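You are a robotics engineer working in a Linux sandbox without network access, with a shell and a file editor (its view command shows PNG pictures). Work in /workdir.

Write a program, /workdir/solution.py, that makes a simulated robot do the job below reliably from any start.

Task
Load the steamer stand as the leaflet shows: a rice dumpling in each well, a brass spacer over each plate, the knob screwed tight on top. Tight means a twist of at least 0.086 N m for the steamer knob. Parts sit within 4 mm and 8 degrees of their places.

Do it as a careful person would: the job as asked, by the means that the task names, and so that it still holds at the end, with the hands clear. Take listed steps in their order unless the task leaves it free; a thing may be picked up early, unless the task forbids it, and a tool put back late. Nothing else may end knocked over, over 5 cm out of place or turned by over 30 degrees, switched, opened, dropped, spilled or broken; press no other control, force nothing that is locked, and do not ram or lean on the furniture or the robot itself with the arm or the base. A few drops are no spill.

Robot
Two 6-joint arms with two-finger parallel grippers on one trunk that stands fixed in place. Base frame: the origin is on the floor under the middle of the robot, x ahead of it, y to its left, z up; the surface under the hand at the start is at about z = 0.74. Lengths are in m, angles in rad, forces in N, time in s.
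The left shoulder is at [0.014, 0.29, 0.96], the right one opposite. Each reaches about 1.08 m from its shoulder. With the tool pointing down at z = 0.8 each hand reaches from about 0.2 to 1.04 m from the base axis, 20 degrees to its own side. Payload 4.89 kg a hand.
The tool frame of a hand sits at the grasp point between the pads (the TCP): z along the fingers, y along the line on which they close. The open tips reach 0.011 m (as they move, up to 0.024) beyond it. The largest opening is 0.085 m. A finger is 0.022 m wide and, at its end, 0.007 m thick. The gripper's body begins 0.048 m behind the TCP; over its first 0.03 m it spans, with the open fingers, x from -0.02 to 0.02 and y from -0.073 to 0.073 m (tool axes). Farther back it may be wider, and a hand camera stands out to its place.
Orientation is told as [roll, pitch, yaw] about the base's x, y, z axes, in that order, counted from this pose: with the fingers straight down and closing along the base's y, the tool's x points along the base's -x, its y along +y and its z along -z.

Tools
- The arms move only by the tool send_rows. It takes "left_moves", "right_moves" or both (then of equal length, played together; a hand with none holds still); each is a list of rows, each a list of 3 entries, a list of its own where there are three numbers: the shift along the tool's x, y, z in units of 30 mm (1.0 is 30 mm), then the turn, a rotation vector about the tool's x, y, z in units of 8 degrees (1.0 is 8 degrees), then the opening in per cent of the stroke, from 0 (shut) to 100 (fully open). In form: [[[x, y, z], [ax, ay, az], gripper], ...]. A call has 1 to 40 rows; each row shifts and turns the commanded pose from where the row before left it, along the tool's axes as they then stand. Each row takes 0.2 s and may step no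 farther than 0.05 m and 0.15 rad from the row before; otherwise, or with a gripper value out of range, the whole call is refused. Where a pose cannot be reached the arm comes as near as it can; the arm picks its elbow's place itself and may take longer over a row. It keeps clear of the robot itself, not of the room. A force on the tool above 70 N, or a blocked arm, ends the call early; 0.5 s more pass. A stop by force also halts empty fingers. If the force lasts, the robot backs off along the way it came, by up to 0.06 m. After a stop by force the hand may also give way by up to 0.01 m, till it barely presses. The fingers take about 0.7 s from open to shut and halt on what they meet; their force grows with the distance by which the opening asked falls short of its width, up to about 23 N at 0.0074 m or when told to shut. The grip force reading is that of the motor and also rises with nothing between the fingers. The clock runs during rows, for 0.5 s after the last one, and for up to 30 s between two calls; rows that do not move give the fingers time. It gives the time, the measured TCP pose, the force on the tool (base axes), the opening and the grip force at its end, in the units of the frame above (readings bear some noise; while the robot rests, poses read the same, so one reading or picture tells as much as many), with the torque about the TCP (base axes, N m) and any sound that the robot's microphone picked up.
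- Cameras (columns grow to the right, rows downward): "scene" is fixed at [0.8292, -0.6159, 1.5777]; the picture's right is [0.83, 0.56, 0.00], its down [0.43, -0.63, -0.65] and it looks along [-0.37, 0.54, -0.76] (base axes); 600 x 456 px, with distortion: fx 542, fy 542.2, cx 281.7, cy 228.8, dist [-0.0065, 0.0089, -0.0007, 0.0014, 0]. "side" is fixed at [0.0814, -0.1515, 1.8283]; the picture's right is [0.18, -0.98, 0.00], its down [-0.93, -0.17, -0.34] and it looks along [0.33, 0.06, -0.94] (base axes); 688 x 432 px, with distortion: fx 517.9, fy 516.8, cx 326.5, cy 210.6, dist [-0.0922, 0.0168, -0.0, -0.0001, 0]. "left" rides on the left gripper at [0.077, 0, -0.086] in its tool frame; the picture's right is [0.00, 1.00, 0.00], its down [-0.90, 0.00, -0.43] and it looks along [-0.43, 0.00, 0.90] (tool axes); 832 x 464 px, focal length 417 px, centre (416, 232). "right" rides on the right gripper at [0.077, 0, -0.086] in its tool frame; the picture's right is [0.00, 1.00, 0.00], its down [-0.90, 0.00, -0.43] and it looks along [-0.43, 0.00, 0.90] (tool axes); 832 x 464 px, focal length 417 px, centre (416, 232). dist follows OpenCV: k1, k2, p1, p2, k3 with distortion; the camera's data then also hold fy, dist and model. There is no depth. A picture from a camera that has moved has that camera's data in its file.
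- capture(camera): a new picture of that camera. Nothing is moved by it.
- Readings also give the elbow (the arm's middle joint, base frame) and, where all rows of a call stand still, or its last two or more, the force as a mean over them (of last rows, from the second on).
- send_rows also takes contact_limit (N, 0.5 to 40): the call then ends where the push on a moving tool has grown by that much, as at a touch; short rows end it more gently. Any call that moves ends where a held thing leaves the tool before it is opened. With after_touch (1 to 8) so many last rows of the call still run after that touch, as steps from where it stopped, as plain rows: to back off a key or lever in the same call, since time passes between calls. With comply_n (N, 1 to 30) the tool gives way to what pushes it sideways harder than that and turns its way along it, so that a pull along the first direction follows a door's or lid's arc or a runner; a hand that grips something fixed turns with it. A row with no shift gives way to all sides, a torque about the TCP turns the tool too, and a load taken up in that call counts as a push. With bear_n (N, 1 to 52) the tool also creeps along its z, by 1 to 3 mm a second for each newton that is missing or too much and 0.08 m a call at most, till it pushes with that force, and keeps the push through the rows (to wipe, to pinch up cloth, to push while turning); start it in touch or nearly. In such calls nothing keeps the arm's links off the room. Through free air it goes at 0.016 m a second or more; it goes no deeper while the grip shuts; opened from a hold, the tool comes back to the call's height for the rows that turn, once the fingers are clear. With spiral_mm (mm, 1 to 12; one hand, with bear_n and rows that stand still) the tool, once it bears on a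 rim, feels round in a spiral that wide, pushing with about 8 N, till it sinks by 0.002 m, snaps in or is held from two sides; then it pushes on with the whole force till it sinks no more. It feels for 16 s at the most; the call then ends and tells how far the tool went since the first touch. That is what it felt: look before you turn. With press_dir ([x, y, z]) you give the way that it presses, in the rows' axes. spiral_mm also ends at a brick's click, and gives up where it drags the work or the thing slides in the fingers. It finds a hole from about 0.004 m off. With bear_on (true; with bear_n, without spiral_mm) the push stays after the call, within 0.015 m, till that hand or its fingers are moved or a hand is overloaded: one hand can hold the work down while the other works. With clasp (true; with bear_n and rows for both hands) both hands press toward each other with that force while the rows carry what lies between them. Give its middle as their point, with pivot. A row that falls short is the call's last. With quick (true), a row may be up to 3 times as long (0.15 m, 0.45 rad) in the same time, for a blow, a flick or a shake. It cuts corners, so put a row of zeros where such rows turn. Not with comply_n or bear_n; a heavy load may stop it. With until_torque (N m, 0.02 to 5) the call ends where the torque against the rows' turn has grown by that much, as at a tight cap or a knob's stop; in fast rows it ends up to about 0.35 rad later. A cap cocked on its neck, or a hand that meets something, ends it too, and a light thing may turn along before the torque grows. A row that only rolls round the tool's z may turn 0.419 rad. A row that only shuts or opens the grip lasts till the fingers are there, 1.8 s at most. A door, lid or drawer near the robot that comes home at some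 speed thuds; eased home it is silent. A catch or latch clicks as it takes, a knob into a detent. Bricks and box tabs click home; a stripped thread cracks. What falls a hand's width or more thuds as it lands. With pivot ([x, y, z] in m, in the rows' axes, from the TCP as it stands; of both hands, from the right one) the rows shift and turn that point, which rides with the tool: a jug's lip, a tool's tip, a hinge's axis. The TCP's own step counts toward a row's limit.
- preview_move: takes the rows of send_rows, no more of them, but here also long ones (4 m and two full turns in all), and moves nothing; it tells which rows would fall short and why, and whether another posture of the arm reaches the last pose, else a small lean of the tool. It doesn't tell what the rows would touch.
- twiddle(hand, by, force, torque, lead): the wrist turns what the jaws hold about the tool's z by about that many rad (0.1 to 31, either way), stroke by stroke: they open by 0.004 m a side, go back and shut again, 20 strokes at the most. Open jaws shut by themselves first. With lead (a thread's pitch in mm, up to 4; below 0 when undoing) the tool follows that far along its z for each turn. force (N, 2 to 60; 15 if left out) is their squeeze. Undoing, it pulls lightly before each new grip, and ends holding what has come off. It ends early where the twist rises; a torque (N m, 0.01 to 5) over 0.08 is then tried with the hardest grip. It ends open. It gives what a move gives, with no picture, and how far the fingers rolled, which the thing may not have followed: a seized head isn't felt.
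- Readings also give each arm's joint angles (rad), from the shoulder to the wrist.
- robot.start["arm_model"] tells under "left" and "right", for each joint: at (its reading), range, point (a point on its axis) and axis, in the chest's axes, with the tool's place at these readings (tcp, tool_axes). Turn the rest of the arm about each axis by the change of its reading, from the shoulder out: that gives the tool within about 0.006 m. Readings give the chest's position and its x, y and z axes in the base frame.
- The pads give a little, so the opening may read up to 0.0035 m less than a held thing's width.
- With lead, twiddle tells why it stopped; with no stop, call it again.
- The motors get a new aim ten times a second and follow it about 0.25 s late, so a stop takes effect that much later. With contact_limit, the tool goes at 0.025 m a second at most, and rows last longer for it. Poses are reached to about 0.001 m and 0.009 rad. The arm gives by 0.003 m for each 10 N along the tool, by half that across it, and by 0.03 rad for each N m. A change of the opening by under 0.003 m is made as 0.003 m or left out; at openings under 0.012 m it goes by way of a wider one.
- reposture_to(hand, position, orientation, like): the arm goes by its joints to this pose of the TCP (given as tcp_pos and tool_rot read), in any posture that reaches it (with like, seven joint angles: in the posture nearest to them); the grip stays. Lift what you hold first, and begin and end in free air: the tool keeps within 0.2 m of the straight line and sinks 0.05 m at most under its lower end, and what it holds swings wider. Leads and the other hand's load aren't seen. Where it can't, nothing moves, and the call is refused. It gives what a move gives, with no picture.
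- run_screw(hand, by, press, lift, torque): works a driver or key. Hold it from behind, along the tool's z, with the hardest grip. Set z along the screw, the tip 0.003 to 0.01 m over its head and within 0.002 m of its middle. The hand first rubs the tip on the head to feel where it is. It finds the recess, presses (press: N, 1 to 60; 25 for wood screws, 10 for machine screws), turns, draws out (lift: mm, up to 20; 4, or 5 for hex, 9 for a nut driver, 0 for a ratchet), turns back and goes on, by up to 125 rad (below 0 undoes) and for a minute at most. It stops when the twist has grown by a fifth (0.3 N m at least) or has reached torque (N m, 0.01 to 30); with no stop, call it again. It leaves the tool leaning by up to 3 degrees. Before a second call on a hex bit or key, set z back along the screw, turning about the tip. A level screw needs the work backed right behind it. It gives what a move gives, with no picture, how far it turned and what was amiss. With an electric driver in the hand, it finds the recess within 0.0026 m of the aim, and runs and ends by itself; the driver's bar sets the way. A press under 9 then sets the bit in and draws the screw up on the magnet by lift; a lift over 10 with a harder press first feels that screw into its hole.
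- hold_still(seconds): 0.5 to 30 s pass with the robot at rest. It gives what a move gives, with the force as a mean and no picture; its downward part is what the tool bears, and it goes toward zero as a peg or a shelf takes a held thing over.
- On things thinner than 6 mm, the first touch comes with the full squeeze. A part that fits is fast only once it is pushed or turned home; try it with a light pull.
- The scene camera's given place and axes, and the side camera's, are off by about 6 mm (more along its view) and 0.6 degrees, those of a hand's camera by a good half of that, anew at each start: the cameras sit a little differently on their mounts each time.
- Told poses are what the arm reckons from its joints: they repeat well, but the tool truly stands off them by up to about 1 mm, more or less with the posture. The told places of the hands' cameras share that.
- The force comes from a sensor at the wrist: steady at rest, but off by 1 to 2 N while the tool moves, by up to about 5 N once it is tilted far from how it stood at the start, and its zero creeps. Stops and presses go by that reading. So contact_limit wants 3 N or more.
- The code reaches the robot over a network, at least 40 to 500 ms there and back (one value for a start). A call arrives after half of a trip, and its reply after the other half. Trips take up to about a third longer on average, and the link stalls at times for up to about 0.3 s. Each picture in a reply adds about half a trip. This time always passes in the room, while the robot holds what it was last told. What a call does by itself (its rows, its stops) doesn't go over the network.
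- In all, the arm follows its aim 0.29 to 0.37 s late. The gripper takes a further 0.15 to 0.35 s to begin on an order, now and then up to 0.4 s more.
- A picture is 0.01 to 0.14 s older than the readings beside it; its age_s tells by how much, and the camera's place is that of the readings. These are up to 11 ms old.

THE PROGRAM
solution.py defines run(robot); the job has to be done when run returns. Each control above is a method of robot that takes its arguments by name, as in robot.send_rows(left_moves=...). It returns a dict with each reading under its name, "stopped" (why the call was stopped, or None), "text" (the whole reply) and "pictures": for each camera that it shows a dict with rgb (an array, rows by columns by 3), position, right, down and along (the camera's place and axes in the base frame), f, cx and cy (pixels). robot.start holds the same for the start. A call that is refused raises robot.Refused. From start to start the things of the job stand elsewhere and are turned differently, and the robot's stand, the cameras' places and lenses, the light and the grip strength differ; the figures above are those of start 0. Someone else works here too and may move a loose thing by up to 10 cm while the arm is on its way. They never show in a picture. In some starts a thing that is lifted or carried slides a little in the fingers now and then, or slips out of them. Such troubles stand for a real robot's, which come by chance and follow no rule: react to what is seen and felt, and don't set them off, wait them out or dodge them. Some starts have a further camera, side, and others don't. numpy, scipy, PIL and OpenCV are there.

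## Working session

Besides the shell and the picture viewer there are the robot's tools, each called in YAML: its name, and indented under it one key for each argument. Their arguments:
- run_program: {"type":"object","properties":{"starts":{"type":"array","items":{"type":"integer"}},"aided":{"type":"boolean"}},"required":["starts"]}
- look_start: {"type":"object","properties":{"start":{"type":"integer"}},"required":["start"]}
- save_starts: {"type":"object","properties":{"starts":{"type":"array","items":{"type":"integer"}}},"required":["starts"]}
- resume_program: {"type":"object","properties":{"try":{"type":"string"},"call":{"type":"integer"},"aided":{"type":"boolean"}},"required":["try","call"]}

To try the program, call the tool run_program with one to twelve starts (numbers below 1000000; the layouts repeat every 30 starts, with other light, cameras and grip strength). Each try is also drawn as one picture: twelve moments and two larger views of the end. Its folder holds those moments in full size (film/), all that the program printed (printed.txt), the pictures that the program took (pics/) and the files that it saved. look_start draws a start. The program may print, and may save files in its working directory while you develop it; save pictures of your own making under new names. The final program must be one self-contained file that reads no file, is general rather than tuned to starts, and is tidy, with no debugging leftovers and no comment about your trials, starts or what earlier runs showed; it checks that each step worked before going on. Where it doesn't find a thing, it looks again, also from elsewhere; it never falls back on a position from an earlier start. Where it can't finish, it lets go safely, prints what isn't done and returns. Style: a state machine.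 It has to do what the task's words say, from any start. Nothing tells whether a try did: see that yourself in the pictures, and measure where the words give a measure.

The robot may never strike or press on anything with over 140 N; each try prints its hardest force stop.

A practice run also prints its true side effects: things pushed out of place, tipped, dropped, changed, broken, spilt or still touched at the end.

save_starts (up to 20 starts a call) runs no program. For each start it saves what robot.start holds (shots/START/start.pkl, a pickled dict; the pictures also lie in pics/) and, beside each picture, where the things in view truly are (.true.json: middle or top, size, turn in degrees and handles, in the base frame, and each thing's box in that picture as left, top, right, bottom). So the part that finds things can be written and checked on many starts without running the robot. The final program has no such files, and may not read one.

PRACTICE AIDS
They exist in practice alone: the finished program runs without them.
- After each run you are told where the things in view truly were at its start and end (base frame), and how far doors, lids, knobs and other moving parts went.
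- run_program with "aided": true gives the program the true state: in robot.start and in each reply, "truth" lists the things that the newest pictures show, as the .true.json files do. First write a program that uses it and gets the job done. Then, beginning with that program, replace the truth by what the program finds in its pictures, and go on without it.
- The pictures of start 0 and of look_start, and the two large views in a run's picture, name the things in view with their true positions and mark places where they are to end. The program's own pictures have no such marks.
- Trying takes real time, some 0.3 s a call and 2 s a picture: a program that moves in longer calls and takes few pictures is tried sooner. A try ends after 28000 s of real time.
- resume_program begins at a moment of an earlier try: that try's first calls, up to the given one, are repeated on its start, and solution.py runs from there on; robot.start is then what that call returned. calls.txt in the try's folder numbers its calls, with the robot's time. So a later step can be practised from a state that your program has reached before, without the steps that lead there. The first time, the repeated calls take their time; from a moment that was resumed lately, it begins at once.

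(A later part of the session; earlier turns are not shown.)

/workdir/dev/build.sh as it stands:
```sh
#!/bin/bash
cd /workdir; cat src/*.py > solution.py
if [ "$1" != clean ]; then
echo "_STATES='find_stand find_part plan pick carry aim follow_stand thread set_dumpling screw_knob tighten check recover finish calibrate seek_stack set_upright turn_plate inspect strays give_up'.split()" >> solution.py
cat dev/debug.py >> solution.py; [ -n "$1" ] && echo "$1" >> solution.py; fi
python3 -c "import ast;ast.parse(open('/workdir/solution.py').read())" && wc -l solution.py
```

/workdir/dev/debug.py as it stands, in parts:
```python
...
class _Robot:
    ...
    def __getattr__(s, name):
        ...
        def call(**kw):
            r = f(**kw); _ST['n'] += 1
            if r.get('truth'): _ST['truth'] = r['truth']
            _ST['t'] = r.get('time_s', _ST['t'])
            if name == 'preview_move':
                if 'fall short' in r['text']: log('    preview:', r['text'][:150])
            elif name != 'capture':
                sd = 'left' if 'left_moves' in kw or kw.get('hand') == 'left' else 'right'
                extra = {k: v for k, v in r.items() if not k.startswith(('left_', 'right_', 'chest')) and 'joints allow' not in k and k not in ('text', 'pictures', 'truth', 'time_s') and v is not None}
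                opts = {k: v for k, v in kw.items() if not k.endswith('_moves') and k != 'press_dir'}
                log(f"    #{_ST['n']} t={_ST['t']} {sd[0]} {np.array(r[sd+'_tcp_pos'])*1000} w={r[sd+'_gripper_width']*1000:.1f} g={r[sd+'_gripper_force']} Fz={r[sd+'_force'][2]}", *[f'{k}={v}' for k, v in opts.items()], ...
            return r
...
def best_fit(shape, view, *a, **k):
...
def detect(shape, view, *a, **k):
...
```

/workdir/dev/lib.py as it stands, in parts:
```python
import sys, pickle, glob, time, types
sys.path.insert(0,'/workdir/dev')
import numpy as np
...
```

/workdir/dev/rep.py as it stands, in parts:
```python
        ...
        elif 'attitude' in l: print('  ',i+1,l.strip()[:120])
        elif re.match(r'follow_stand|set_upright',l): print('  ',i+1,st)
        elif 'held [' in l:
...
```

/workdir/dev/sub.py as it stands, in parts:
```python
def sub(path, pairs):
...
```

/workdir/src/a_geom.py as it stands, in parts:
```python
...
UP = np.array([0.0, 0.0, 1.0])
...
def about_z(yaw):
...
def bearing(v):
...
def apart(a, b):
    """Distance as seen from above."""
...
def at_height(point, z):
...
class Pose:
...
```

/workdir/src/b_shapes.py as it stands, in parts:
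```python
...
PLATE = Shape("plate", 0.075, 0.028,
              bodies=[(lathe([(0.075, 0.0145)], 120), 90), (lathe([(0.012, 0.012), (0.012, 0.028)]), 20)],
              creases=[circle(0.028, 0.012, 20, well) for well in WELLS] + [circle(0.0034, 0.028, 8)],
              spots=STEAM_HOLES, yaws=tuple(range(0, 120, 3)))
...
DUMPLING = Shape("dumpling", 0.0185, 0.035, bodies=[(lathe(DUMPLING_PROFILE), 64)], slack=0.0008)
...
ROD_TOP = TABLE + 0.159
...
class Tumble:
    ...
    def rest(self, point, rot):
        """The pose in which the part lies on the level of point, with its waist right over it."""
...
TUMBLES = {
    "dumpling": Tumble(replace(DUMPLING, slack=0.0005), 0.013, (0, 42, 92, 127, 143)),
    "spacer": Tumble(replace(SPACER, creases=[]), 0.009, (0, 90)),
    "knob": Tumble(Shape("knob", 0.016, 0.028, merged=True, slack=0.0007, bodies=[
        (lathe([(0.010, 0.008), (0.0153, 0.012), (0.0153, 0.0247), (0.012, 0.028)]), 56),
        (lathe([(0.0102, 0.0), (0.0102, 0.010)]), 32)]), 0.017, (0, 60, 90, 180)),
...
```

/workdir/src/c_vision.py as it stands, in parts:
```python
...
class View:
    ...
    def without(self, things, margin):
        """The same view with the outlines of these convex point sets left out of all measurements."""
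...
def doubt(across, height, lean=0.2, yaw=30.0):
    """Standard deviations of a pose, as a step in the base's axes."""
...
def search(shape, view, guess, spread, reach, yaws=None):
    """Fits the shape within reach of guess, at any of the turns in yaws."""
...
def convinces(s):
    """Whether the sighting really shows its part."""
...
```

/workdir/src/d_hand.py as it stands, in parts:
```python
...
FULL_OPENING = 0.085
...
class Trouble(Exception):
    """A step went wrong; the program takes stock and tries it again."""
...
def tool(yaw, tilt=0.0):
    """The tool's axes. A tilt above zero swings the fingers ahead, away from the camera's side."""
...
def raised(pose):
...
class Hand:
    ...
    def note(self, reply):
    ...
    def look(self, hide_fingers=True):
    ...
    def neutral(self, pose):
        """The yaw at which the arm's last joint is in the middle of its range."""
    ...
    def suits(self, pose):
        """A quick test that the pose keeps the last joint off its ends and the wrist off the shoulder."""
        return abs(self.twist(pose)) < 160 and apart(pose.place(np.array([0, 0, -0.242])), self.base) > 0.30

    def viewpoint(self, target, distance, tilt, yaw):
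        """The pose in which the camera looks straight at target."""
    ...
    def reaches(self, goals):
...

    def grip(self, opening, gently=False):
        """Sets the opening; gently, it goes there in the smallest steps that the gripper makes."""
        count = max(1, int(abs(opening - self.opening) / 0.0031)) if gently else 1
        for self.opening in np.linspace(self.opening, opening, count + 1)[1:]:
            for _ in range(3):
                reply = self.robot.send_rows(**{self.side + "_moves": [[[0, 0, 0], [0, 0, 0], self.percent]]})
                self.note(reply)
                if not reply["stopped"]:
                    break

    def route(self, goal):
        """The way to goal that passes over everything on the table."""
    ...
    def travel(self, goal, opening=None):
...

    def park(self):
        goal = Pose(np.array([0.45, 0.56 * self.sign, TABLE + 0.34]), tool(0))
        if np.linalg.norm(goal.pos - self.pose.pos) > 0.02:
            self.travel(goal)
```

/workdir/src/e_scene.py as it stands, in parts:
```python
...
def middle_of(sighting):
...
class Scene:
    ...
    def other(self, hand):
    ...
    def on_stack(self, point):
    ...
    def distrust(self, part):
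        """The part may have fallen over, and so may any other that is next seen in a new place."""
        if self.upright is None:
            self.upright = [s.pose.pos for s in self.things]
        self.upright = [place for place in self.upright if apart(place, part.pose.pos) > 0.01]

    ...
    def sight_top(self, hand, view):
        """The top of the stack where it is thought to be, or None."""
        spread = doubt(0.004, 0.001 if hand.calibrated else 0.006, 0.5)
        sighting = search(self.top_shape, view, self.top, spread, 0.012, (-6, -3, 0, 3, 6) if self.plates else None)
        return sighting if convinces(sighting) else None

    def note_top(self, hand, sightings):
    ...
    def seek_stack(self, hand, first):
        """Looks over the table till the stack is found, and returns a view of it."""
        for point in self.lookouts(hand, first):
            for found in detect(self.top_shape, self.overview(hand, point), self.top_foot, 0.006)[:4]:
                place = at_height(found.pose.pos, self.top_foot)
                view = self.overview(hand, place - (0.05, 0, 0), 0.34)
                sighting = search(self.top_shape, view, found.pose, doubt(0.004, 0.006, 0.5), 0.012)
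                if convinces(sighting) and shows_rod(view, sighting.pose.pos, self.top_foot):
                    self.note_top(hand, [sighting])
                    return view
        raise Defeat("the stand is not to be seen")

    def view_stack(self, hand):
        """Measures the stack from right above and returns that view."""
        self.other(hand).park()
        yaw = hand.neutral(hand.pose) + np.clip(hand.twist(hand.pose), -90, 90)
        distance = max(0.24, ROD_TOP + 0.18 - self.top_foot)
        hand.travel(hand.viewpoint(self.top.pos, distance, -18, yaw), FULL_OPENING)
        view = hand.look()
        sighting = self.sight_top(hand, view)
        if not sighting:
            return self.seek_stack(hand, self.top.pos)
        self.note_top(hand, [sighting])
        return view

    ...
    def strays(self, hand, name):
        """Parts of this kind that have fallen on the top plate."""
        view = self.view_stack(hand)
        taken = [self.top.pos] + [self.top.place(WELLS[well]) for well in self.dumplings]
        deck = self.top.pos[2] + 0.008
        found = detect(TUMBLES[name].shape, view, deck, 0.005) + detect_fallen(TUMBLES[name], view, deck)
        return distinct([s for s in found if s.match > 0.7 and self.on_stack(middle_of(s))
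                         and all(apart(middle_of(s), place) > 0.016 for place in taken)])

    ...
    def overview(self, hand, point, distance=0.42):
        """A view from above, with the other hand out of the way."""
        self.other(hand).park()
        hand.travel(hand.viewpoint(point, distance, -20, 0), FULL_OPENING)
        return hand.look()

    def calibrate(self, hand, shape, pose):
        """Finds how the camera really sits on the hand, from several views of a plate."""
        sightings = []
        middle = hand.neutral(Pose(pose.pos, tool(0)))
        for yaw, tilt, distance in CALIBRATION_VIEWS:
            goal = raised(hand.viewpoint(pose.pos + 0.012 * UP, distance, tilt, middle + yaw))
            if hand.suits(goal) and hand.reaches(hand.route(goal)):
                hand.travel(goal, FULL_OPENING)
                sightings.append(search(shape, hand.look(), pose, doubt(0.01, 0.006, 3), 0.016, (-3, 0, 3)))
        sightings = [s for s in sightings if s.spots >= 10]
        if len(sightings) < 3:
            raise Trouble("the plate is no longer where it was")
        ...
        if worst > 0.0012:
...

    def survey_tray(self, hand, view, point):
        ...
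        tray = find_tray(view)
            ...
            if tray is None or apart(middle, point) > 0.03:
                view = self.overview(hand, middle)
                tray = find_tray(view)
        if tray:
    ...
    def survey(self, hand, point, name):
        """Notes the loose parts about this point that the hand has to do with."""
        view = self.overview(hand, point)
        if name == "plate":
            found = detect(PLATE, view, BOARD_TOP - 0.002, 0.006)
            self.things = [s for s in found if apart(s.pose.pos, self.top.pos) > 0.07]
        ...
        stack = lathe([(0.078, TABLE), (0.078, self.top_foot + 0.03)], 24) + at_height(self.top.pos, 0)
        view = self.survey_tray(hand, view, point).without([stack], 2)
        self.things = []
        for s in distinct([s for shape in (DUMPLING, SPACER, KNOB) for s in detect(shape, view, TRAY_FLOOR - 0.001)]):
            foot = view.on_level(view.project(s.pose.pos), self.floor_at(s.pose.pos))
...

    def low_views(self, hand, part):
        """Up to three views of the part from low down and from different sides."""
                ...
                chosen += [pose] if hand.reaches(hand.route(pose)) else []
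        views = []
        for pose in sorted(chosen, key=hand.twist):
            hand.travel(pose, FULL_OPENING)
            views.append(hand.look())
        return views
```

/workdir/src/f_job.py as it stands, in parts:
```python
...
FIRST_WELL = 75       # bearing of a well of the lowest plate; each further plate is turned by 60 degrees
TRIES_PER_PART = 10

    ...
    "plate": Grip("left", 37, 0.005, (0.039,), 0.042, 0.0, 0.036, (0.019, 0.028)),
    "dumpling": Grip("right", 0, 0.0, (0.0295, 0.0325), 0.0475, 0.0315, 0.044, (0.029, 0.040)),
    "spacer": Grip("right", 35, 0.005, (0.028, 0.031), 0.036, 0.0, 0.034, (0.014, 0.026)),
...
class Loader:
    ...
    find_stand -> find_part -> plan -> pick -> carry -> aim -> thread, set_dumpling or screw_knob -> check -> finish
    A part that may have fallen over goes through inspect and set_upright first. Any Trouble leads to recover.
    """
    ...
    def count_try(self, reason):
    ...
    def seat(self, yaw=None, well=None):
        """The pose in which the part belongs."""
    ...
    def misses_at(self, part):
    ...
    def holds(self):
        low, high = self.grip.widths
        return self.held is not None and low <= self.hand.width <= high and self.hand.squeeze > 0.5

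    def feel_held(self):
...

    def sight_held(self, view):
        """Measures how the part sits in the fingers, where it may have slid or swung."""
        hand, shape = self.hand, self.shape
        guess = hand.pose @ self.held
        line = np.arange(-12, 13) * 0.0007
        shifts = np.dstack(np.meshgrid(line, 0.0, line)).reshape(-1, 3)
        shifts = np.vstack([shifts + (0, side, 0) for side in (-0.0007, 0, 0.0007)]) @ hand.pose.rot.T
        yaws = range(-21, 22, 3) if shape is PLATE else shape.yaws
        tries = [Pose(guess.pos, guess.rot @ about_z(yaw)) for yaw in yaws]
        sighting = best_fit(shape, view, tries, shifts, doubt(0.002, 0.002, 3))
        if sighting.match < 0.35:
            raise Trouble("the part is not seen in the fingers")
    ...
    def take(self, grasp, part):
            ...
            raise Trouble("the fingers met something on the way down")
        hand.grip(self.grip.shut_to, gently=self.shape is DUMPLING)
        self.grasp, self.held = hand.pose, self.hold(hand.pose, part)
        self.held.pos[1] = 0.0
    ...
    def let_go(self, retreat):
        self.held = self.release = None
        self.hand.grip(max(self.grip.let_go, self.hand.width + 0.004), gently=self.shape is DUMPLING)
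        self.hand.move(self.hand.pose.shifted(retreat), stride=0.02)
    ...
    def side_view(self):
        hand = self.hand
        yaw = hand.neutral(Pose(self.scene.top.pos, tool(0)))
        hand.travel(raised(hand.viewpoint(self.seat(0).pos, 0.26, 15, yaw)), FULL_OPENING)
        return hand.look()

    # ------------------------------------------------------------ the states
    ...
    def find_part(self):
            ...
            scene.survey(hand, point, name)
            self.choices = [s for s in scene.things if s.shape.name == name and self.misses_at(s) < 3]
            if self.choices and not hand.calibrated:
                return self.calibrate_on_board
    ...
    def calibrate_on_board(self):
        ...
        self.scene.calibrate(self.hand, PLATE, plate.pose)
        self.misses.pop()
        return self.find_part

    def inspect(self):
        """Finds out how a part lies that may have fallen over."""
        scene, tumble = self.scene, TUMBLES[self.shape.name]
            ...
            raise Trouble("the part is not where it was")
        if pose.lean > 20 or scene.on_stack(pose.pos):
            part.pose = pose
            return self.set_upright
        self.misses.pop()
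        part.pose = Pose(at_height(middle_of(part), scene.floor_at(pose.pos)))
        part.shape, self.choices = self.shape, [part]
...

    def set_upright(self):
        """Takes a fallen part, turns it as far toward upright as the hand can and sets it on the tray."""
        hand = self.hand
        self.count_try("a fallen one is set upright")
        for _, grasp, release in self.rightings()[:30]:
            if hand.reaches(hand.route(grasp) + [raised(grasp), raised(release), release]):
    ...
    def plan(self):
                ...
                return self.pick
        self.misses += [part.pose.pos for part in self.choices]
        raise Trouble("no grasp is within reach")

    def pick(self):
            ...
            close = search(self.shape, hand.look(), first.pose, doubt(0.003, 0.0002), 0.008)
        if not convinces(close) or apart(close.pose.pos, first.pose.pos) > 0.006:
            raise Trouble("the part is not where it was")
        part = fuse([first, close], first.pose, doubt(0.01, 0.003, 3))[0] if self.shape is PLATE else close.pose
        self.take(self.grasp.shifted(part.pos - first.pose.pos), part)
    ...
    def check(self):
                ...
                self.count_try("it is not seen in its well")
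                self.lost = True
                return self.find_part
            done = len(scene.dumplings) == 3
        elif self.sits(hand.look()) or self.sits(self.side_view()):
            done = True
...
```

```bash
cd /workdir; cp -r src /tmp/src_014; cat > /tmp/e1.py <<'E'
import sys; sys.path.insert(0,'/workdir/dev')
from sub import sub
sub('src/d_hand.py',[
('self.base) > 0.30','self.base) > 0.272'),
('''    def grip(self, opening, gently=False):
        """Sets the opening; gently, it goes there in the smallest steps that the gripper makes."""
        count = max(1, int(abs(opening - self.opening) / 0.0031)) if gently else 1
        for self.opening in np.linspace(self.opening, opening, count + 1)[1:]:
            for _ in range(3):
                reply = self.robot.send_rows(**{self.side + "_moves": [[[0, 0, 0], [0, 0, 0], self.percent]]})
                self.note(reply)
                if not reply["stopped"]:
                    break
''','''    def grip(self, opening):
        self.opening = opening
        for _ in range(3):
            reply = self.robot.send_rows(**{self.side + "_moves": [[[0, 0, 0], [0, 0, 0], self.percent]]})
            self.note(reply)
            if not reply["stopped"]:
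                break

    def squeezes(self, count):
        """Readings of the grip force at rest."""
        for _ in range(count):
            self.note(self.robot.hold_still(seconds=0.5))
            yield self.squeeze

    def pinch(self, opening):
        """Shuts the fingers so that they only just press a soft thing. Each try starts from open fingers."""
        for narrower in np.arange(7) * 0.0006:
            self.grip(opening - narrower)
            if np.mean(list(self.squeezes(5))) > 0.35:
                return
            self.grip(opening + 0.006)
        raise Trouble("the fingers find nothing to hold")
'''),
('''    def park(self):
''','''    def look_from(self, goal):
        """The view from goal, or None if the arm cannot get there."""
        if not (self.suits(goal) and self.reaches(self.route(goal))):
            return None
        self.travel(goal, FULL_OPENING)
        return self.look()

    def watch(self, target, distance, tilt, yaw):
        """A view of target from above; a more slanting one where the arm is too short, or else None."""
        ways = [(tilt, yaw)] + [(tilt + more, bearing(target - self.base)) for more in (0, 15, 30, 45)]
        views = (self.look_from(raised(self.viewpoint(target, distance, *way))) for way in ways)
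        return next(filter(None, views), None)

    def park(self):
'''),
])
sub('src/e_scene.py',[
('''        if self.upright is None:
            self.upright = [s.pose.pos for s in self.things]
''','''        if part.shape.name not in TUMBLES:
            return
        if self.upright is None:
            self.upright = [s.pose.pos for s in self.things]
'''),
('''        return sighting if convinces(sighting) else None
''','''        unmoved = sighting.match > 0.55 and sighting.shown > 0.15 and apart(sighting.pose.pos, self.top.pos) < 0.002
        return sighting if unmoved or convinces(sighting) else None
'''),
('''            for found in detect(self.top_shape, self.overview(hand, point), self.top_foot, 0.006)[:4]:
                place = at_height(found.pose.pos, self.top_foot)
                view = self.overview(hand, place - (0.05, 0, 0), 0.34)
                sighting''','''            wide = self.overview(hand, point)
            for found in detect(self.top_shape, wide, self.top_foot, 0.006)[:4] if wide else []:
                view = self.overview(hand, at_height(found.pose.pos, self.top_foot) - (0.05, 0, 0), 0.34) or wide
                sighting'''),
('''        distance = max(0.24, ROD_TOP + 0.18 - self.top_foot)
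        hand.travel(hand.viewpoint(self.top.pos, distance, -18, yaw), FULL_OPENING)
        view = hand.look()
        sighting = self.sight_top(hand, view)
''','''        view = hand.watch(self.top.pos, max(0.24, ROD_TOP + 0.18 - self.top_foot), -18, yaw)
        sighting = view and self.sight_top(hand, view)
'''),
('if s.match > 0.7 and self.on_stack','if s.match > 0.62 and self.on_stack'),
('''        """A view from above, with the other hand out of the way."""
        self.other(hand).park()
        hand.travel(hand.viewpoint(point, distance, -20, 0), FULL_OPENING)
        return hand.look()
''','''        """A view from above, with the other hand out of the way; None if the point is too far off."""
        self.other(hand).park()
        return hand.watch(point, distance, -20, 0)
'''),
('''            goal = raised(hand.viewpoint(pose.pos + 0.012 * UP, distance, tilt, middle + yaw))
            if hand.suits(goal) and hand.reaches(hand.route(goal)):
                hand.travel(goal, FULL_OPENING)
                sightings.append(search(shape, hand.look(), pose, doubt(0.01, 0.006, 3), 0.016, (-3, 0, 3)))
''','''            view = hand.look_from(raised(hand.viewpoint(pose.pos + 0.012 * UP, distance, tilt, middle + yaw)))
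            if view:
                sightings.append(search(shape, view, pose, doubt(0.01, 0.006, 3), 0.016, (-3, 0, 3)))
'''),
('''                view = self.overview(hand, middle)
''','''                view = self.overview(hand, middle) or view
'''),
('''        view = self.overview(hand, point)
        if name == "plate":
''','''        view, self.things = self.overview(hand, point), []
        if not view:
            return
        if name == "plate":
'''),
('''.without([stack], 2)
        self.things = []
''','''.without([stack], 2)
'''),
('''    def low_views(self''','''    def confirm(self, hand, faint):
        """Whether a faintly seen part shows again from nearer by. Its place is then taken from that look."""
        for yaw in (50, -40):
            view = hand.watch(middle_of(faint), 0.26, -10, yaw)
            close = view and search(faint.shape, view, faint.pose, doubt(0.003, 0.0005), 0.008)
            if close and convinces(close) and close.match > 0.6:
                faint.pose, faint.match = close.pose, close.match
                return True
        return False

    def low_views(self'''),
('''        views = []
        for pose in sorted(chosen, key=hand.twist):
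            hand.travel(pose, FULL_OPENING)
            views.append(hand.look())
        return views
''','''        return list(filter(None, map(hand.look_from, sorted(chosen, key=hand.twist))))
'''),
])
sub('src/f_job.py',[
('TRIES_PER_PART = 10','TRIES_PER_PART = 12\nFAINT = 0.72          # a loose part whose outline matches less well than this is looked at twice'),
('0.0475, 0.0315, 0.044, (0.029, 0.040))','0.0475, 0.035, 0.044, (0.029, 0.040))'),
('goes through inspect and set_upright first. Any','goes through inspect and reposition first. Any'),
('''        low, high = self.grip.widths
        return self.held is not None and low <= self.hand.width <= high and self.hand.squeeze > 0.5
''','''        """Whether the part is in the fingers. A dumpling is held so lightly that one reading may not tell."""
        hand, (low, high) = self.hand, self.grip.widths
        if self.held is None or not low <= hand.width <= high:
            return False
        if self.shape is not DUMPLING:
            return hand.squeeze > 0.5
        return (hand.squeeze > 0.25 or any(squeeze > 0.25 for squeeze in hand.squeezes(6))
                or self.fit_held(hand.look()).match > 0.7)
'''),
('''    def sight_held(self, view):
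        """Measures how the part sits in the fingers, where it may have slid or swung."""
        hand, shape = self.hand, self.shape
        guess = hand.pose @ self.held
        line = np.arange(-12, 13) * 0.0007
        shifts = np.dstack(np.meshgrid(line, 0.0, line)).reshape(-1, 3)
        shifts = np.vstack([shifts + (0, side, 0) for side in (-0.0007, 0, 0.0007)]) @ hand.pose.rot.T
        yaws = range(-21, 22, 3) if shape is PLATE else shape.yaws
        tries = [Pose(guess.pos, guess.rot @ about_z(yaw)) for yaw in yaws]
        sighting = best_fit(shape, view, tries, shifts, doubt(0.002, 0.002, 3))
''','''    def fit_held(self, view):
        guess = self.hand.pose @ self.held
        line = np.arange(-12, 13) * 0.0007
        shifts = np.dstack(np.meshgrid(line, 0.0, line)).reshape(-1, 3)
        shifts = np.vstack([shifts + (0, side, 0) for side in (-0.0007, 0, 0.0007)]) @ self.hand.pose.rot.T
        yaws = range(-21, 22, 3) if self.shape is PLATE else self.shape.yaws
        tries = [Pose(guess.pos, guess.rot @ about_z(yaw)) for yaw in yaws]
        return best_fit(self.shape, view, tries, shifts, doubt(0.002, 0.002, 3))

    def sight_held(self, view):
        """Measures how the part sits in the fingers, where it may have slid or swung."""
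        hand, shape = self.hand, self.shape
        guess, sighting = hand.pose @ self.held, self.fit_held(view)
'''),
('''        hand.grip(self.grip.shut_to, gently=self.shape is DUMPLING)
''','''        (hand.pinch if self.shape is DUMPLING else hand.grip)(self.grip.shut_to)
'''),
(''' + 0.004), gently=self.shape is DUMPLING)''',''' + 0.004))'''),
('''        yaw = hand.neutral(Pose(self.scene.top.pos, tool(0)))
        hand.travel(raised(hand.viewpoint(self.seat(0).pos, 0.26, 15, yaw)), FULL_OPENING)
        return hand.look()
''','''        return hand.watch(self.seat(0).pos, 0.26, 15, hand.neutral(Pose(self.scene.top.pos, tool(0)))) or hand.look()
'''),
('''            self.choices = [s for s in scene.things if s.shape.name == name and self.misses_at(s) < 3]
''','''            found = [s for s in scene.things if s.shape.name == name and self.misses_at(s) < 3]
            self.choices = ([s for s in found if s.match > FAINT or s.shape is PLATE]
                            or [s for s in found if scene.confirm(hand, s)])
'''),
('''        if pose.lean > 20 or scene.on_stack(pose.pos):
            part.pose = pose
            return self.set_upright
        self.misses.pop()
''','''        self.misses.pop()
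        if pose.lean > 20 or scene.on_stack(pose.pos):
            part.pose = pose
            return self.reposition
'''),
('''    def set_upright(self):
        """Takes a fallen part, turns it as far toward upright as the hand can and sets it on the tray."""
        hand = self.hand
        self.count_try("a fallen one is set upright")
''','''    def reposition(self):
        """Sets a part that has fallen, or stands awkwardly, on the tray, as nearly upright as the hand can turn it."""
        hand = self.hand
        self.count_try("it is first set on a free spot of the tray")
        self.misses.append(self.part.pose.pos)
'''),
('''        self.misses += [part.pose.pos for part in self.choices]
        raise Trouble("no grasp is within reach")
''','''        self.part = min(self.choices, key=self.misses_at)
        if self.shape is not PLATE:
            return self.reposition
        self.misses.append(self.part.pose.pos)
        raise Trouble("no grasp is within reach")
'''),
('''        if not convinces(close) or apart(close.pose.pos, first.pose.pos) > 0.006:
            raise Trouble("the part is not where it was")
''','''        if not convinces(close):
            raise Trouble("the part is not where it was")
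        if apart(close.pose.pos, first.pose.pos) > 0.004:
            self.count_try("the grasp is planned anew")
            first.pose = close.pose
            return self.plan
'''),
('''                self.lost = True
                return self.find_part
''','''                self.lost = True
                scene.distrust(self.part)
                return self.find_part
'''),
])
E
python3 /tmp/e1.py; sed -i 's/set_upright/reposition/g' dev/build.sh dev/rep.py; sed -i "s/if name == 'preview_move':/if name == 'hold_still': log(f\"    #{_ST['n']} still g={r['right_gripper_force']}\")\n            elif name == 'preview_move':/" dev/debug.py; dev/build.sh
```

```text
1765 solution.py
```

run_program:
  starts: [0,5,13,23,29,2]
  aided: true

```text
start 0: the program ran to its end; ended at 1376 s after 859 calls; force stops 1, the hardest at 84 N; side effects: none; picture: runs/025_start0/film.png
truly, at the start (base frame, m): steamer stand middle [0.45, 0.025, 0.819], turned -78.0 degrees; steamer plate middle [0.38, 0.379, 0.762], turned -93.0 degrees; rice dumpling middle [0.393, -0.126, 0.761], turned -34.0 degrees; rice dumpling middle [0.423, -0.21, 0.761], turned 42.0 degrees; rice dumpling middle [0.42, -0.297, 0.761], turned 164.0 degrees; brass spacer middle [0.319, -0.126, 0.753], turned 49.0 degrees; steamer plate middle [0.372, 0.209, 0.762], turned -73.0 degrees; rice dumpling middle [0.476, -0.134, 0.761], turned 70.0 degrees; rice dumpling middle [0.513, -0.228, 0.761], turned -139.0 degrees; rice dumpling middle [0.489, -0.297, 0.761], turned 164.0 degrees; brass spacer middle [0.336, -0.209, 0.753], turned -153.0 degrees; steamer plate middle [0.538, 0.287, 0.762], turned -53.0 degrees; rice dumpling middle [0.558, -0.153, 0.761], turned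 90.0 degrees; rice dumpling middle [0.581, -0.257, 0.761], turned -99.0 degrees; rice dumpling middle [0.557, -0.32, 0.761], turned 120.0 degrees; brass spacer middle [0.342, -0.249, 0.753], turned 90.0 degrees
truly, at the end (base frame, m): steamer stand middle [0.448, 0.025, 0.819], turned -79.0 degrees; steamer plate middle [0.448, 0.026, 0.812], turned 162.0 degrees; rice dumpling middle [0.42, 0.058, 0.818], turned -153.0 degrees; rice dumpling middle [0.406, 0.017, 0.772], turned 53.0 degrees; rice dumpling middle [0.407, 0.016, 0.864], turned -162.0 degrees; brass spacer middle [0.448, 0.025, 0.835], turned 131.0 degrees; steamer plate middle [0.448, 0.026, 0.858], turned -138.0 degrees; rice dumpling middle [0.435, -0.015, 0.818], turned 52.0 degrees; rice dumpling middle [0.477, -0.007, 0.772], turned -28.0 degrees; rice dumpling middle [0.49, 0.034, 0.818], turned -163.0 degrees; brass spacer middle [0.448, 0.025, 0.789], turned -92.0 degrees; steamer plate middle [0.448, 0.026, 0.766], turned -138.0 degrees; rice dumpling middle [0.462, 0.066, 0.772], turned -10.0 degrees; rice dumpling middle [0.461, 0.066, 0.864], turned -47.0 degrees; rice dumpling middle [0.604, -0.064, 0.756], turned -60.0 degrees; brass spacer middle [0.342, -0.249, 0.753], turned 90.0 degrees
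plate of tier 1: done
dumpling of tier 1: done
spacer of tier 1: done
plate of tier 2: done
dumpling of tier 2: done
spacer of tier 2: done
plate of tier 3: done
dumpling of tier 3: the fingers do not hold the part
dumpling of tier 3: the part is not where it was
dumpling of tier 3: the part cannot be seen from the side
dumpling of tier 3: the part cannot be seen from the side
dumpling of tier 3: the part cannot be seen from the side
dumpling of tier 3: it is first set on a free spot of the tray
dumpling of tier 3: the fingers find nothing to hold
dumpling of tier 3: the part cannot be seen from the side
dumpling of tier 3: the part is not where it was
dumpling of tier 3: the part is not where it was
dumpling of tier 3: stopped in row 14 (right hand): the force on the tool passed its limit at 84 N (the readings are from after the stop); the commanded pose is now the measured one
dumpling of tier 3: the part is not where it was
dumpling of tier 3: it is first set on a free spot of the tray
dumpling of tier 3: the fingers find nothing to hold
Stopped because too many tries. Not done: the dumplings of tier 3, the spacer of tier 3, the knob.

start 5: the program ran to its end; ended at 832 s after 455 calls; force stops 0; side effects: none; picture: runs/025_start5/film.png
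truly, at the start (base frame, m): steamer stand middle [0.478, 0.042, 0.819], turned -170.0 degrees; steamer plate middle [0.32, 0.422, 0.762], turned -96.0 degrees; rice dumpling middle [0.36, -0.109, 0.761], turned -22.0 degrees; rice dumpling middle [0.37, -0.175, 0.761], turned 127.0 degrees; rice dumpling middle [0.321, -0.272, 0.761], turned -65.0 degrees; brass spacer middle [0.294, -0.075, 0.753], turned -147.0 degrees; steamer plate middle [0.303, 0.253, 0.762], turned -76.0 degrees; rice dumpling middle [0.439, -0.103, 0.761], turned 90.0 degrees; rice dumpling middle [0.439, -0.175, 0.761], turned 127.0 degrees; rice dumpling middle [0.439, -0.247, 0.761], turned 164.0 degrees; brass spacer middle [0.292, -0.145, 0.753], turned 90.0 degrees; steamer plate middle [0.473, 0.321, 0.762], turned -56.0 degrees; rice dumpling middle [0.514, -0.074, 0.761], turned -50.0 degrees; rice dumpling middle [0.501, -0.163, 0.761], turned 17.0 degrees; rice dumpling middle [0.508, -0.265, 0.761], turned -127.0 degrees; brass spacer middle [0.292, -0.199, 0.753], turned 90.0 degrees
truly, at the end (base frame, m): steamer stand middle [0.479, 0.039, 0.819], turned -173.0 degrees; steamer plate middle [0.478, 0.039, 0.858], turned 101.0 degrees; rice dumpling middle [0.451, 0.07, 0.818], turned -80.0 degrees; rice dumpling middle [0.437, 0.029, 0.772], turned 129.0 degrees; rice dumpling middle [0.506, 0.007, 0.864], turned 175.0 degrees; brass spacer middle [0.478, 0.039, 0.789], turned 155.0 degrees; steamer plate middle [0.479, 0.038, 0.812], turned 161.0 degrees; rice dumpling middle [0.508, 0.007, 0.772], turned -176.0 degrees; rice dumpling middle [0.521, 0.047, 0.818], turned 138.0 degrees; rice dumpling middle [0.491, 0.08, 0.772], turned 67.0 degrees; brass spacer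 middle [0.478, 0.039, 0.881], turned -12.0 degrees; steamer plate middle [0.479, 0.039, 0.766], turned -137.0 degrees; rice dumpling middle [0.492, 0.078, 0.864], turned -82.0 degrees; rice dumpling middle [0.466, -0.002, 0.818], turned 57.0 degrees; rice dumpling middle [0.438, 0.029, 0.864], turned -164.0 degrees; brass spacer middle [0.479, 0.038, 0.835], turned -178.0 degrees
plate of tier 1: done
dumpling of tier 1: done
spacer of tier 1: done
plate of tier 2: done
dumpling of tier 2: done
spacer of tier 2: done
plate of tier 3: done
dumpling of tier 3: stopped in row 1 (right hand): the held thing left the tool; the commanded pose is now the measured one
dumpling of tier 3: done
spacer of tier 3: done
knob: done
The steamer stand is loaded and the knob is tight.

start 13: the program ran to its end; ended at 765 s after 1643 calls; force stops 0; side effects: none; picture: runs/025_start13/film.png
truly, at the start (base frame, m): steamer stand middle [0.794, 0.033, 0.819], turned -96.0 degrees; steamer plate middle [0.726, 0.415, 0.762], turned -88.0 degrees; rice dumpling middle [0.77, -0.103, 0.761], turned 90.0 degrees; rice dumpling middle [0.77, -0.175, 0.761], turned 127.0 degrees; rice dumpling middle [0.77, -0.247, 0.761], turned 164.0 degrees; brass spacer middle [0.692, -0.091, 0.753], turned 90.0 degrees; steamer plate middle [0.731, 0.245, 0.762], turned -68.0 degrees; rice dumpling middle [0.839, -0.103, 0.761], turned 90.0 degrees; rice dumpling middle [0.839, -0.175, 0.761], turned 127.0 degrees; rice dumpling middle [0.841, -0.264, 0.761], turned -134.0 degrees; brass spacer middle [0.692, -0.145, 0.753], turned 90.0 degrees; steamer plate middle [0.89, 0.335, 0.762], turned -48.0 degrees; rice dumpling middle [0.908, -0.103, 0.761], turned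 90.0 degrees; rice dumpling middle [0.908, -0.175, 0.761], turned 127.0 degrees; rice dumpling middle [0.908, -0.247, 0.761], turned 164.0 degrees; brass spacer middle [0.692, -0.199, 0.753], turned 90.0 degrees
truly, at the end (base frame, m): steamer stand middle [0.796, 0.032, 0.819], turned -96.0 degrees; steamer plate middle [0.797, 0.033, 0.766], turned -136.0 degrees; rice dumpling middle [0.79, -0.124, 0.761], turned 91.0 degrees; rice dumpling middle [0.755, 0.022, 0.772], turned 140.0 degrees; rice dumpling middle [0.75, -0.245, 0.761], turned 165.0 degrees; brass spacer middle [0.692, -0.091, 0.753], turned 90.0 degrees; steamer plate middle [0.731, 0.245, 0.762], turned -68.0 degrees; rice dumpling middle [0.759, -0.185, 0.761], turned 92.0 degrees; rice dumpling middle [0.841, -0.182, 0.761], turned 122.0 degrees; rice dumpling middle [0.841, -0.264, 0.761], turned -134.0 degrees; brass spacer middle [0.692, -0.145, 0.753], turned 90.0 degrees; steamer plate middle [0.89, 0.335, 0.762], turned -48.0 degrees; rice dumpling middle [0.826, 0.0, 0.772], turned -168.0 degrees; rice dumpling middle [0.889, -0.121, 0.761], turned 126.0 degrees; rice dumpling middle [0.897, -0.232, 0.761], turned 161.0 degrees; brass spacer middle [0.692, -0.199, 0.753], turned 90.0 degrees
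plate of tier 1: done
dumpling of tier 1: it is first set on a free spot of the tray
dumpling of tier 1: it is first set on a free spot of the tray
dumpling of tier 1: it is first set on a free spot of the tray
dumpling of tier 1: it is first set on a free spot of the tray
dumpling of tier 1: it is first set on a free spot of the tray
dumpling of tier 1: it is first set on a free spot of the tray
dumpling of tier 1: it is first set on a free spot of the tray
dumpling of tier 1: it is first set on a free spot of the tray
dumpling of tier 1: it is first set on a free spot of the tray
dumpling of tier 1: it is first set on a free spot of the tray
dumpling of tier 1: it is first set on a free spot of the tray
dumpling of tier 1: it is first set on a free spot of the tray
dumpling of tier 1: it is first set on a free spot of the tray
Stopped because too many tries. Not done: the dumplings of tier 1, the spacer of tier 1, the plate of tier 2, the dumplings of tier 2, the spacer of tier 2, the plate of tier 3, the dumplings of tier 3, the spacer of tier 3, the knob.

start 23: the program ran to its end; ended at 840 s after 478 calls; force stops 0; side effects: none; picture: runs/025_start23/film.png
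truly, at the start (base frame, m): steamer stand middle [0.498, 0.0, 0.819], turned -92.0 degrees; steamer plate middle [0.37, 0.376, 0.762], turned -90.0 degrees; rice dumpling middle [0.309, -0.137, 0.761], turned -106.0 degrees; rice dumpling middle [0.412, -0.222, 0.761], turned 128.0 degrees; rice dumpling middle [0.412, -0.294, 0.761], turned 165.0 degrees; brass spacer middle [0.359, -0.136, 0.753], turned 36.0 degrees; steamer plate middle [0.37, 0.206, 0.762], turned -70.0 degrees; rice dumpling middle [0.472, -0.133, 0.761], turned -30.0 degrees; rice dumpling middle [0.481, -0.221, 0.761], turned 128.0 degrees; rice dumpling middle [0.515, -0.286, 0.761], turned 105.0 degrees; brass spacer middle [0.357, -0.206, 0.753], turned -177.0 degrees; steamer plate middle [0.532, 0.291, 0.762], turned -50.0 degrees; rice dumpling middle [0.574, -0.151, 0.761], turned -135.0 degrees; rice dumpling middle [0.55, -0.22, 0.761], turned 128.0 degrees; rice dumpling middle [0.576, -0.32, 0.761], turned -32.0 degrees; brass spacer middle [0.317, -0.213, 0.753], turned -38.0 degrees
truly, at the end (base frame, m): steamer stand middle [0.499, -0.002, 0.819], turned -92.0 degrees; steamer plate middle [0.499, -0.001, 0.858], turned -135.0 degrees; rice dumpling middle [0.51, 0.04, 0.864], turned -51.0 degrees; rice dumpling middle [0.458, -0.014, 0.772], turned 147.0 degrees; rice dumpling middle [0.489, -0.042, 0.818], turned -139.0 degrees; brass spacer middle [0.499, -0.002, 0.789], turned 63.0 degrees; steamer plate middle [0.5, -0.002, 0.766], turned -15.0 degrees; rice dumpling middle [0.459, -0.013, 0.864], turned -63.0 degrees; rice dumpling middle [0.508, 0.04, 0.772], turned 26.0 degrees; rice dumpling middle [0.531, -0.032, 0.772], turned -140.0 degrees; brass spacer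 middle [0.499, -0.001, 0.835], turned -118.0 degrees; steamer plate middle [0.5, -0.001, 0.812], turned -75.0 degrees; rice dumpling middle [0.469, 0.029, 0.818], turned -160.0 degrees; rice dumpling middle [0.54, 0.01, 0.818], turned 143.0 degrees; rice dumpling middle [0.53, -0.031, 0.864], turned -56.0 degrees; brass spacer middle [0.499, -0.001, 0.881], turned 37.0 degrees
plate of tier 1: done
dumpling of tier 1: it is off the middle of its well
dumpling of tier 1: done
spacer of tier 1: done
plate of tier 2: done
dumpling of tier 2: done
spacer of tier 2: done
plate of tier 3: done
dumpling of tier 3: done
spacer of tier 3: done
knob: done
The steamer stand is loaded and the knob is tight.

start 29: the program ran to its end; ended at 1259 s after 655 calls; force stops 0; side effects: none; picture: runs/025_start29/film.png
truly, at the start (base frame, m): steamer stand middle [0.503, -0.05, 0.819], turned -93.0 degrees; steamer plate middle [0.37, 0.328, 0.762], turned -96.0 degrees; rice dumpling middle [0.42, -0.203, 0.761], turned 90.0 degrees; rice dumpling middle [0.42, -0.275, 0.761], turned 127.0 degrees; rice dumpling middle [0.429, -0.368, 0.761], turned -96.0 degrees; brass spacer middle [0.319, -0.201, 0.753], turned -156.0 degrees; steamer plate middle [0.353, 0.158, 0.762], turned -76.0 degrees; rice dumpling middle [0.489, -0.203, 0.761], turned 90.0 degrees; rice dumpling middle [0.501, -0.257, 0.761], turned -76.0 degrees; rice dumpling middle [0.489, -0.347, 0.761], turned 164.0 degrees; brass spacer middle [0.342, -0.245, 0.753], turned 90.0 degrees; steamer plate middle [0.523, 0.227, 0.762], turned -56.0 degrees; rice dumpling middle [0.583, -0.182, 0.761], turned 106.0 degrees; rice dumpling middle [0.582, -0.261, 0.761], turned -156.0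 degrees; rice dumpling middle [0.579, -0.364, 0.761], turned -159.0 degrees; brass spacer middle [0.282, -0.285, 0.749], turned -39.0 degrees
truly, at the end (base frame, m): steamer stand middle [0.507, -0.052, 0.819], turned -89.0 degrees; steamer plate middle [0.508, -0.051, 0.858], turned -129.0 degrees; rice dumpling middle [0.501, -0.094, 0.818], turned 154.0 degrees; rice dumpling middle [0.541, -0.078, 0.772], turned -103.0 degrees; rice dumpling middle [0.475, -0.024, 0.818], turned -30.0 degrees; brass spacer middle [0.508, -0.051, 0.835], turned -84.0 degrees; steamer plate middle [0.508, -0.051, 0.766], turned -9.0 degrees; rice dumpling middle [0.548, -0.035, 0.818], turned 92.0 degrees; rice dumpling middle [0.468, -0.067, 0.772], turned -15.0 degrees; rice dumpling middle [0.54, -0.079, 0.864], turned 148.0 degrees; brass spacer middle [0.508, -0.051, 0.789], turned 166.0 degrees; steamer plate middle [0.508, -0.051, 0.812], turned -68.0 degrees; rice dumpling middle [0.468, -0.066, 0.864], turned 128.0 degrees; rice dumpling middle [0.514, -0.009, 0.772], turned 124.0 degrees; rice dumpling middle [0.515, -0.009, 0.864], turned -88.0 degrees; brass spacer middle [0.507, -0.052, 0.881], turned 104.0 degrees
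plate of tier 1: done
dumpling of tier 1: the part is not where it was
dumpling of tier 1: it is off the middle of its well
dumpling of tier 1: the fingers do not hold the part
dumpling of tier 1: it is first set on a free spot of the tray
dumpling of tier 1: done
spacer of tier 1: done
plate of tier 2: done
dumpling of tier 2: done
spacer of tier 2: done
plate of tier 3: done
dumpling of tier 3: done
spacer of tier 3: the fingers met something on the way down
spacer of tier 3: done
knob: it is first set on a free spot of the tray
knob: it is first set on a free spot of the tray
knob: done
The steamer stand is loaded and the knob is tight.

start 2: the program ran to its end; ended at 327 s after 188 calls; force stops 0; side effects: none; picture: runs/025_start2/film.png
truly, at the start (base frame, m): steamer stand middle [0.478, -0.053, 0.819], turned 83.0 degrees; steamer plate middle [0.326, 0.314, 0.762], turned -95.0 degrees; rice dumpling middle [0.376, -0.181, 0.761], turned -153.0 degrees; rice dumpling middle [0.366, -0.267, 0.761], turned 61.0 degrees; rice dumpling middle [0.37, -0.378, 0.761], turned -84.0 degrees; brass spacer middle [0.271, -0.186, 0.753], turned -33.0 degrees; steamer plate middle [0.31, 0.145, 0.762], turned -75.0 degrees; rice dumpling middle [0.439, -0.203, 0.761], turned 90.0 degrees; rice dumpling middle [0.439, -0.275, 0.761], turned 127.0 degrees; rice dumpling middle [0.439, -0.347, 0.761], turned 164.0 degrees; brass spacer middle [0.31, -0.242, 0.753], turned -142.0 degrees; steamer plate middle [0.479, 0.215, 0.762], turned -55.0 degrees; rice dumpling middle [0.523, -0.177, 0.761], turned 25.0 degrees; rice dumpling middle [0.508, -0.275, 0.761], turned 127.0 degrees; rice dumpling middle [0.531, -0.377, 0.761], turned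 -150.0 degrees; brass spacer middle [0.265, -0.231, 0.753], turned 115.0 degrees
truly, at the end (base frame, m): steamer stand middle [0.478, -0.053, 0.819], turned 83.0 degrees; steamer plate middle [0.326, 0.314, 0.762], turned -95.0 degrees; rice dumpling middle [0.376, -0.181, 0.761], turned -153.0 degrees; rice dumpling middle [0.366, -0.267, 0.761], turned 61.0 degrees; rice dumpling middle [0.37, -0.378, 0.761], turned -84.0 degrees; brass spacer middle [0.271, -0.186, 0.753], turned -33.0 degrees; steamer plate middle [0.311, 0.146, 0.762], turned -78.0 degrees; rice dumpling middle [0.439, -0.203, 0.761], turned 90.0 degrees; rice dumpling middle [0.439, -0.275, 0.761], turned 127.0 degrees; rice dumpling middle [0.439, -0.347, 0.761], turned 164.0 degrees; brass spacer middle [0.31, -0.242, 0.753], turned -142.0 degrees; steamer plate middle [0.479, 0.215, 0.762], turned -55.0 degrees; rice dumpling middle [0.523, -0.177, 0.761], turned 25.0 degrees; rice dumpling middle [0.508, -0.275, 0.761], turned 127.0 degrees; rice dumpling middle [0.531, -0.377, 0.761], turned -150.0 degrees; brass spacer middle [0.265, -0.231, 0.753], turned 115.0 degrees
plate of tier 1: the stand is not where it was
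plate of tier 1: the stand is not where it was
plate of tier 1: the stand is not where it was
plate of tier 1: the stand is not where it was
plate of tier 1: the part is not seen in the fingers
plate of tier 1: the stand is not where it was
plate of tier 1: the stand is not where it was
plate of tier 1: the stand is not where it was
plate of tier 1: the stand is not where it was
plate of tier 1: the stand is not where it was
plate of tier 1: the stand is not where it was
plate of tier 1: the stand is not where it was
plate of tier 1: the stand is not where it was
Stopped because too many tries. Not done: the plate of tier 1, the dumplings of tier 1, the spacer of tier 1, the plate of tier 2, the dumplings of tier 2, the spacer of tier 2, the plate of tier 3, the dumplings of tier 3, the spacer of tier 3, the knob.
```

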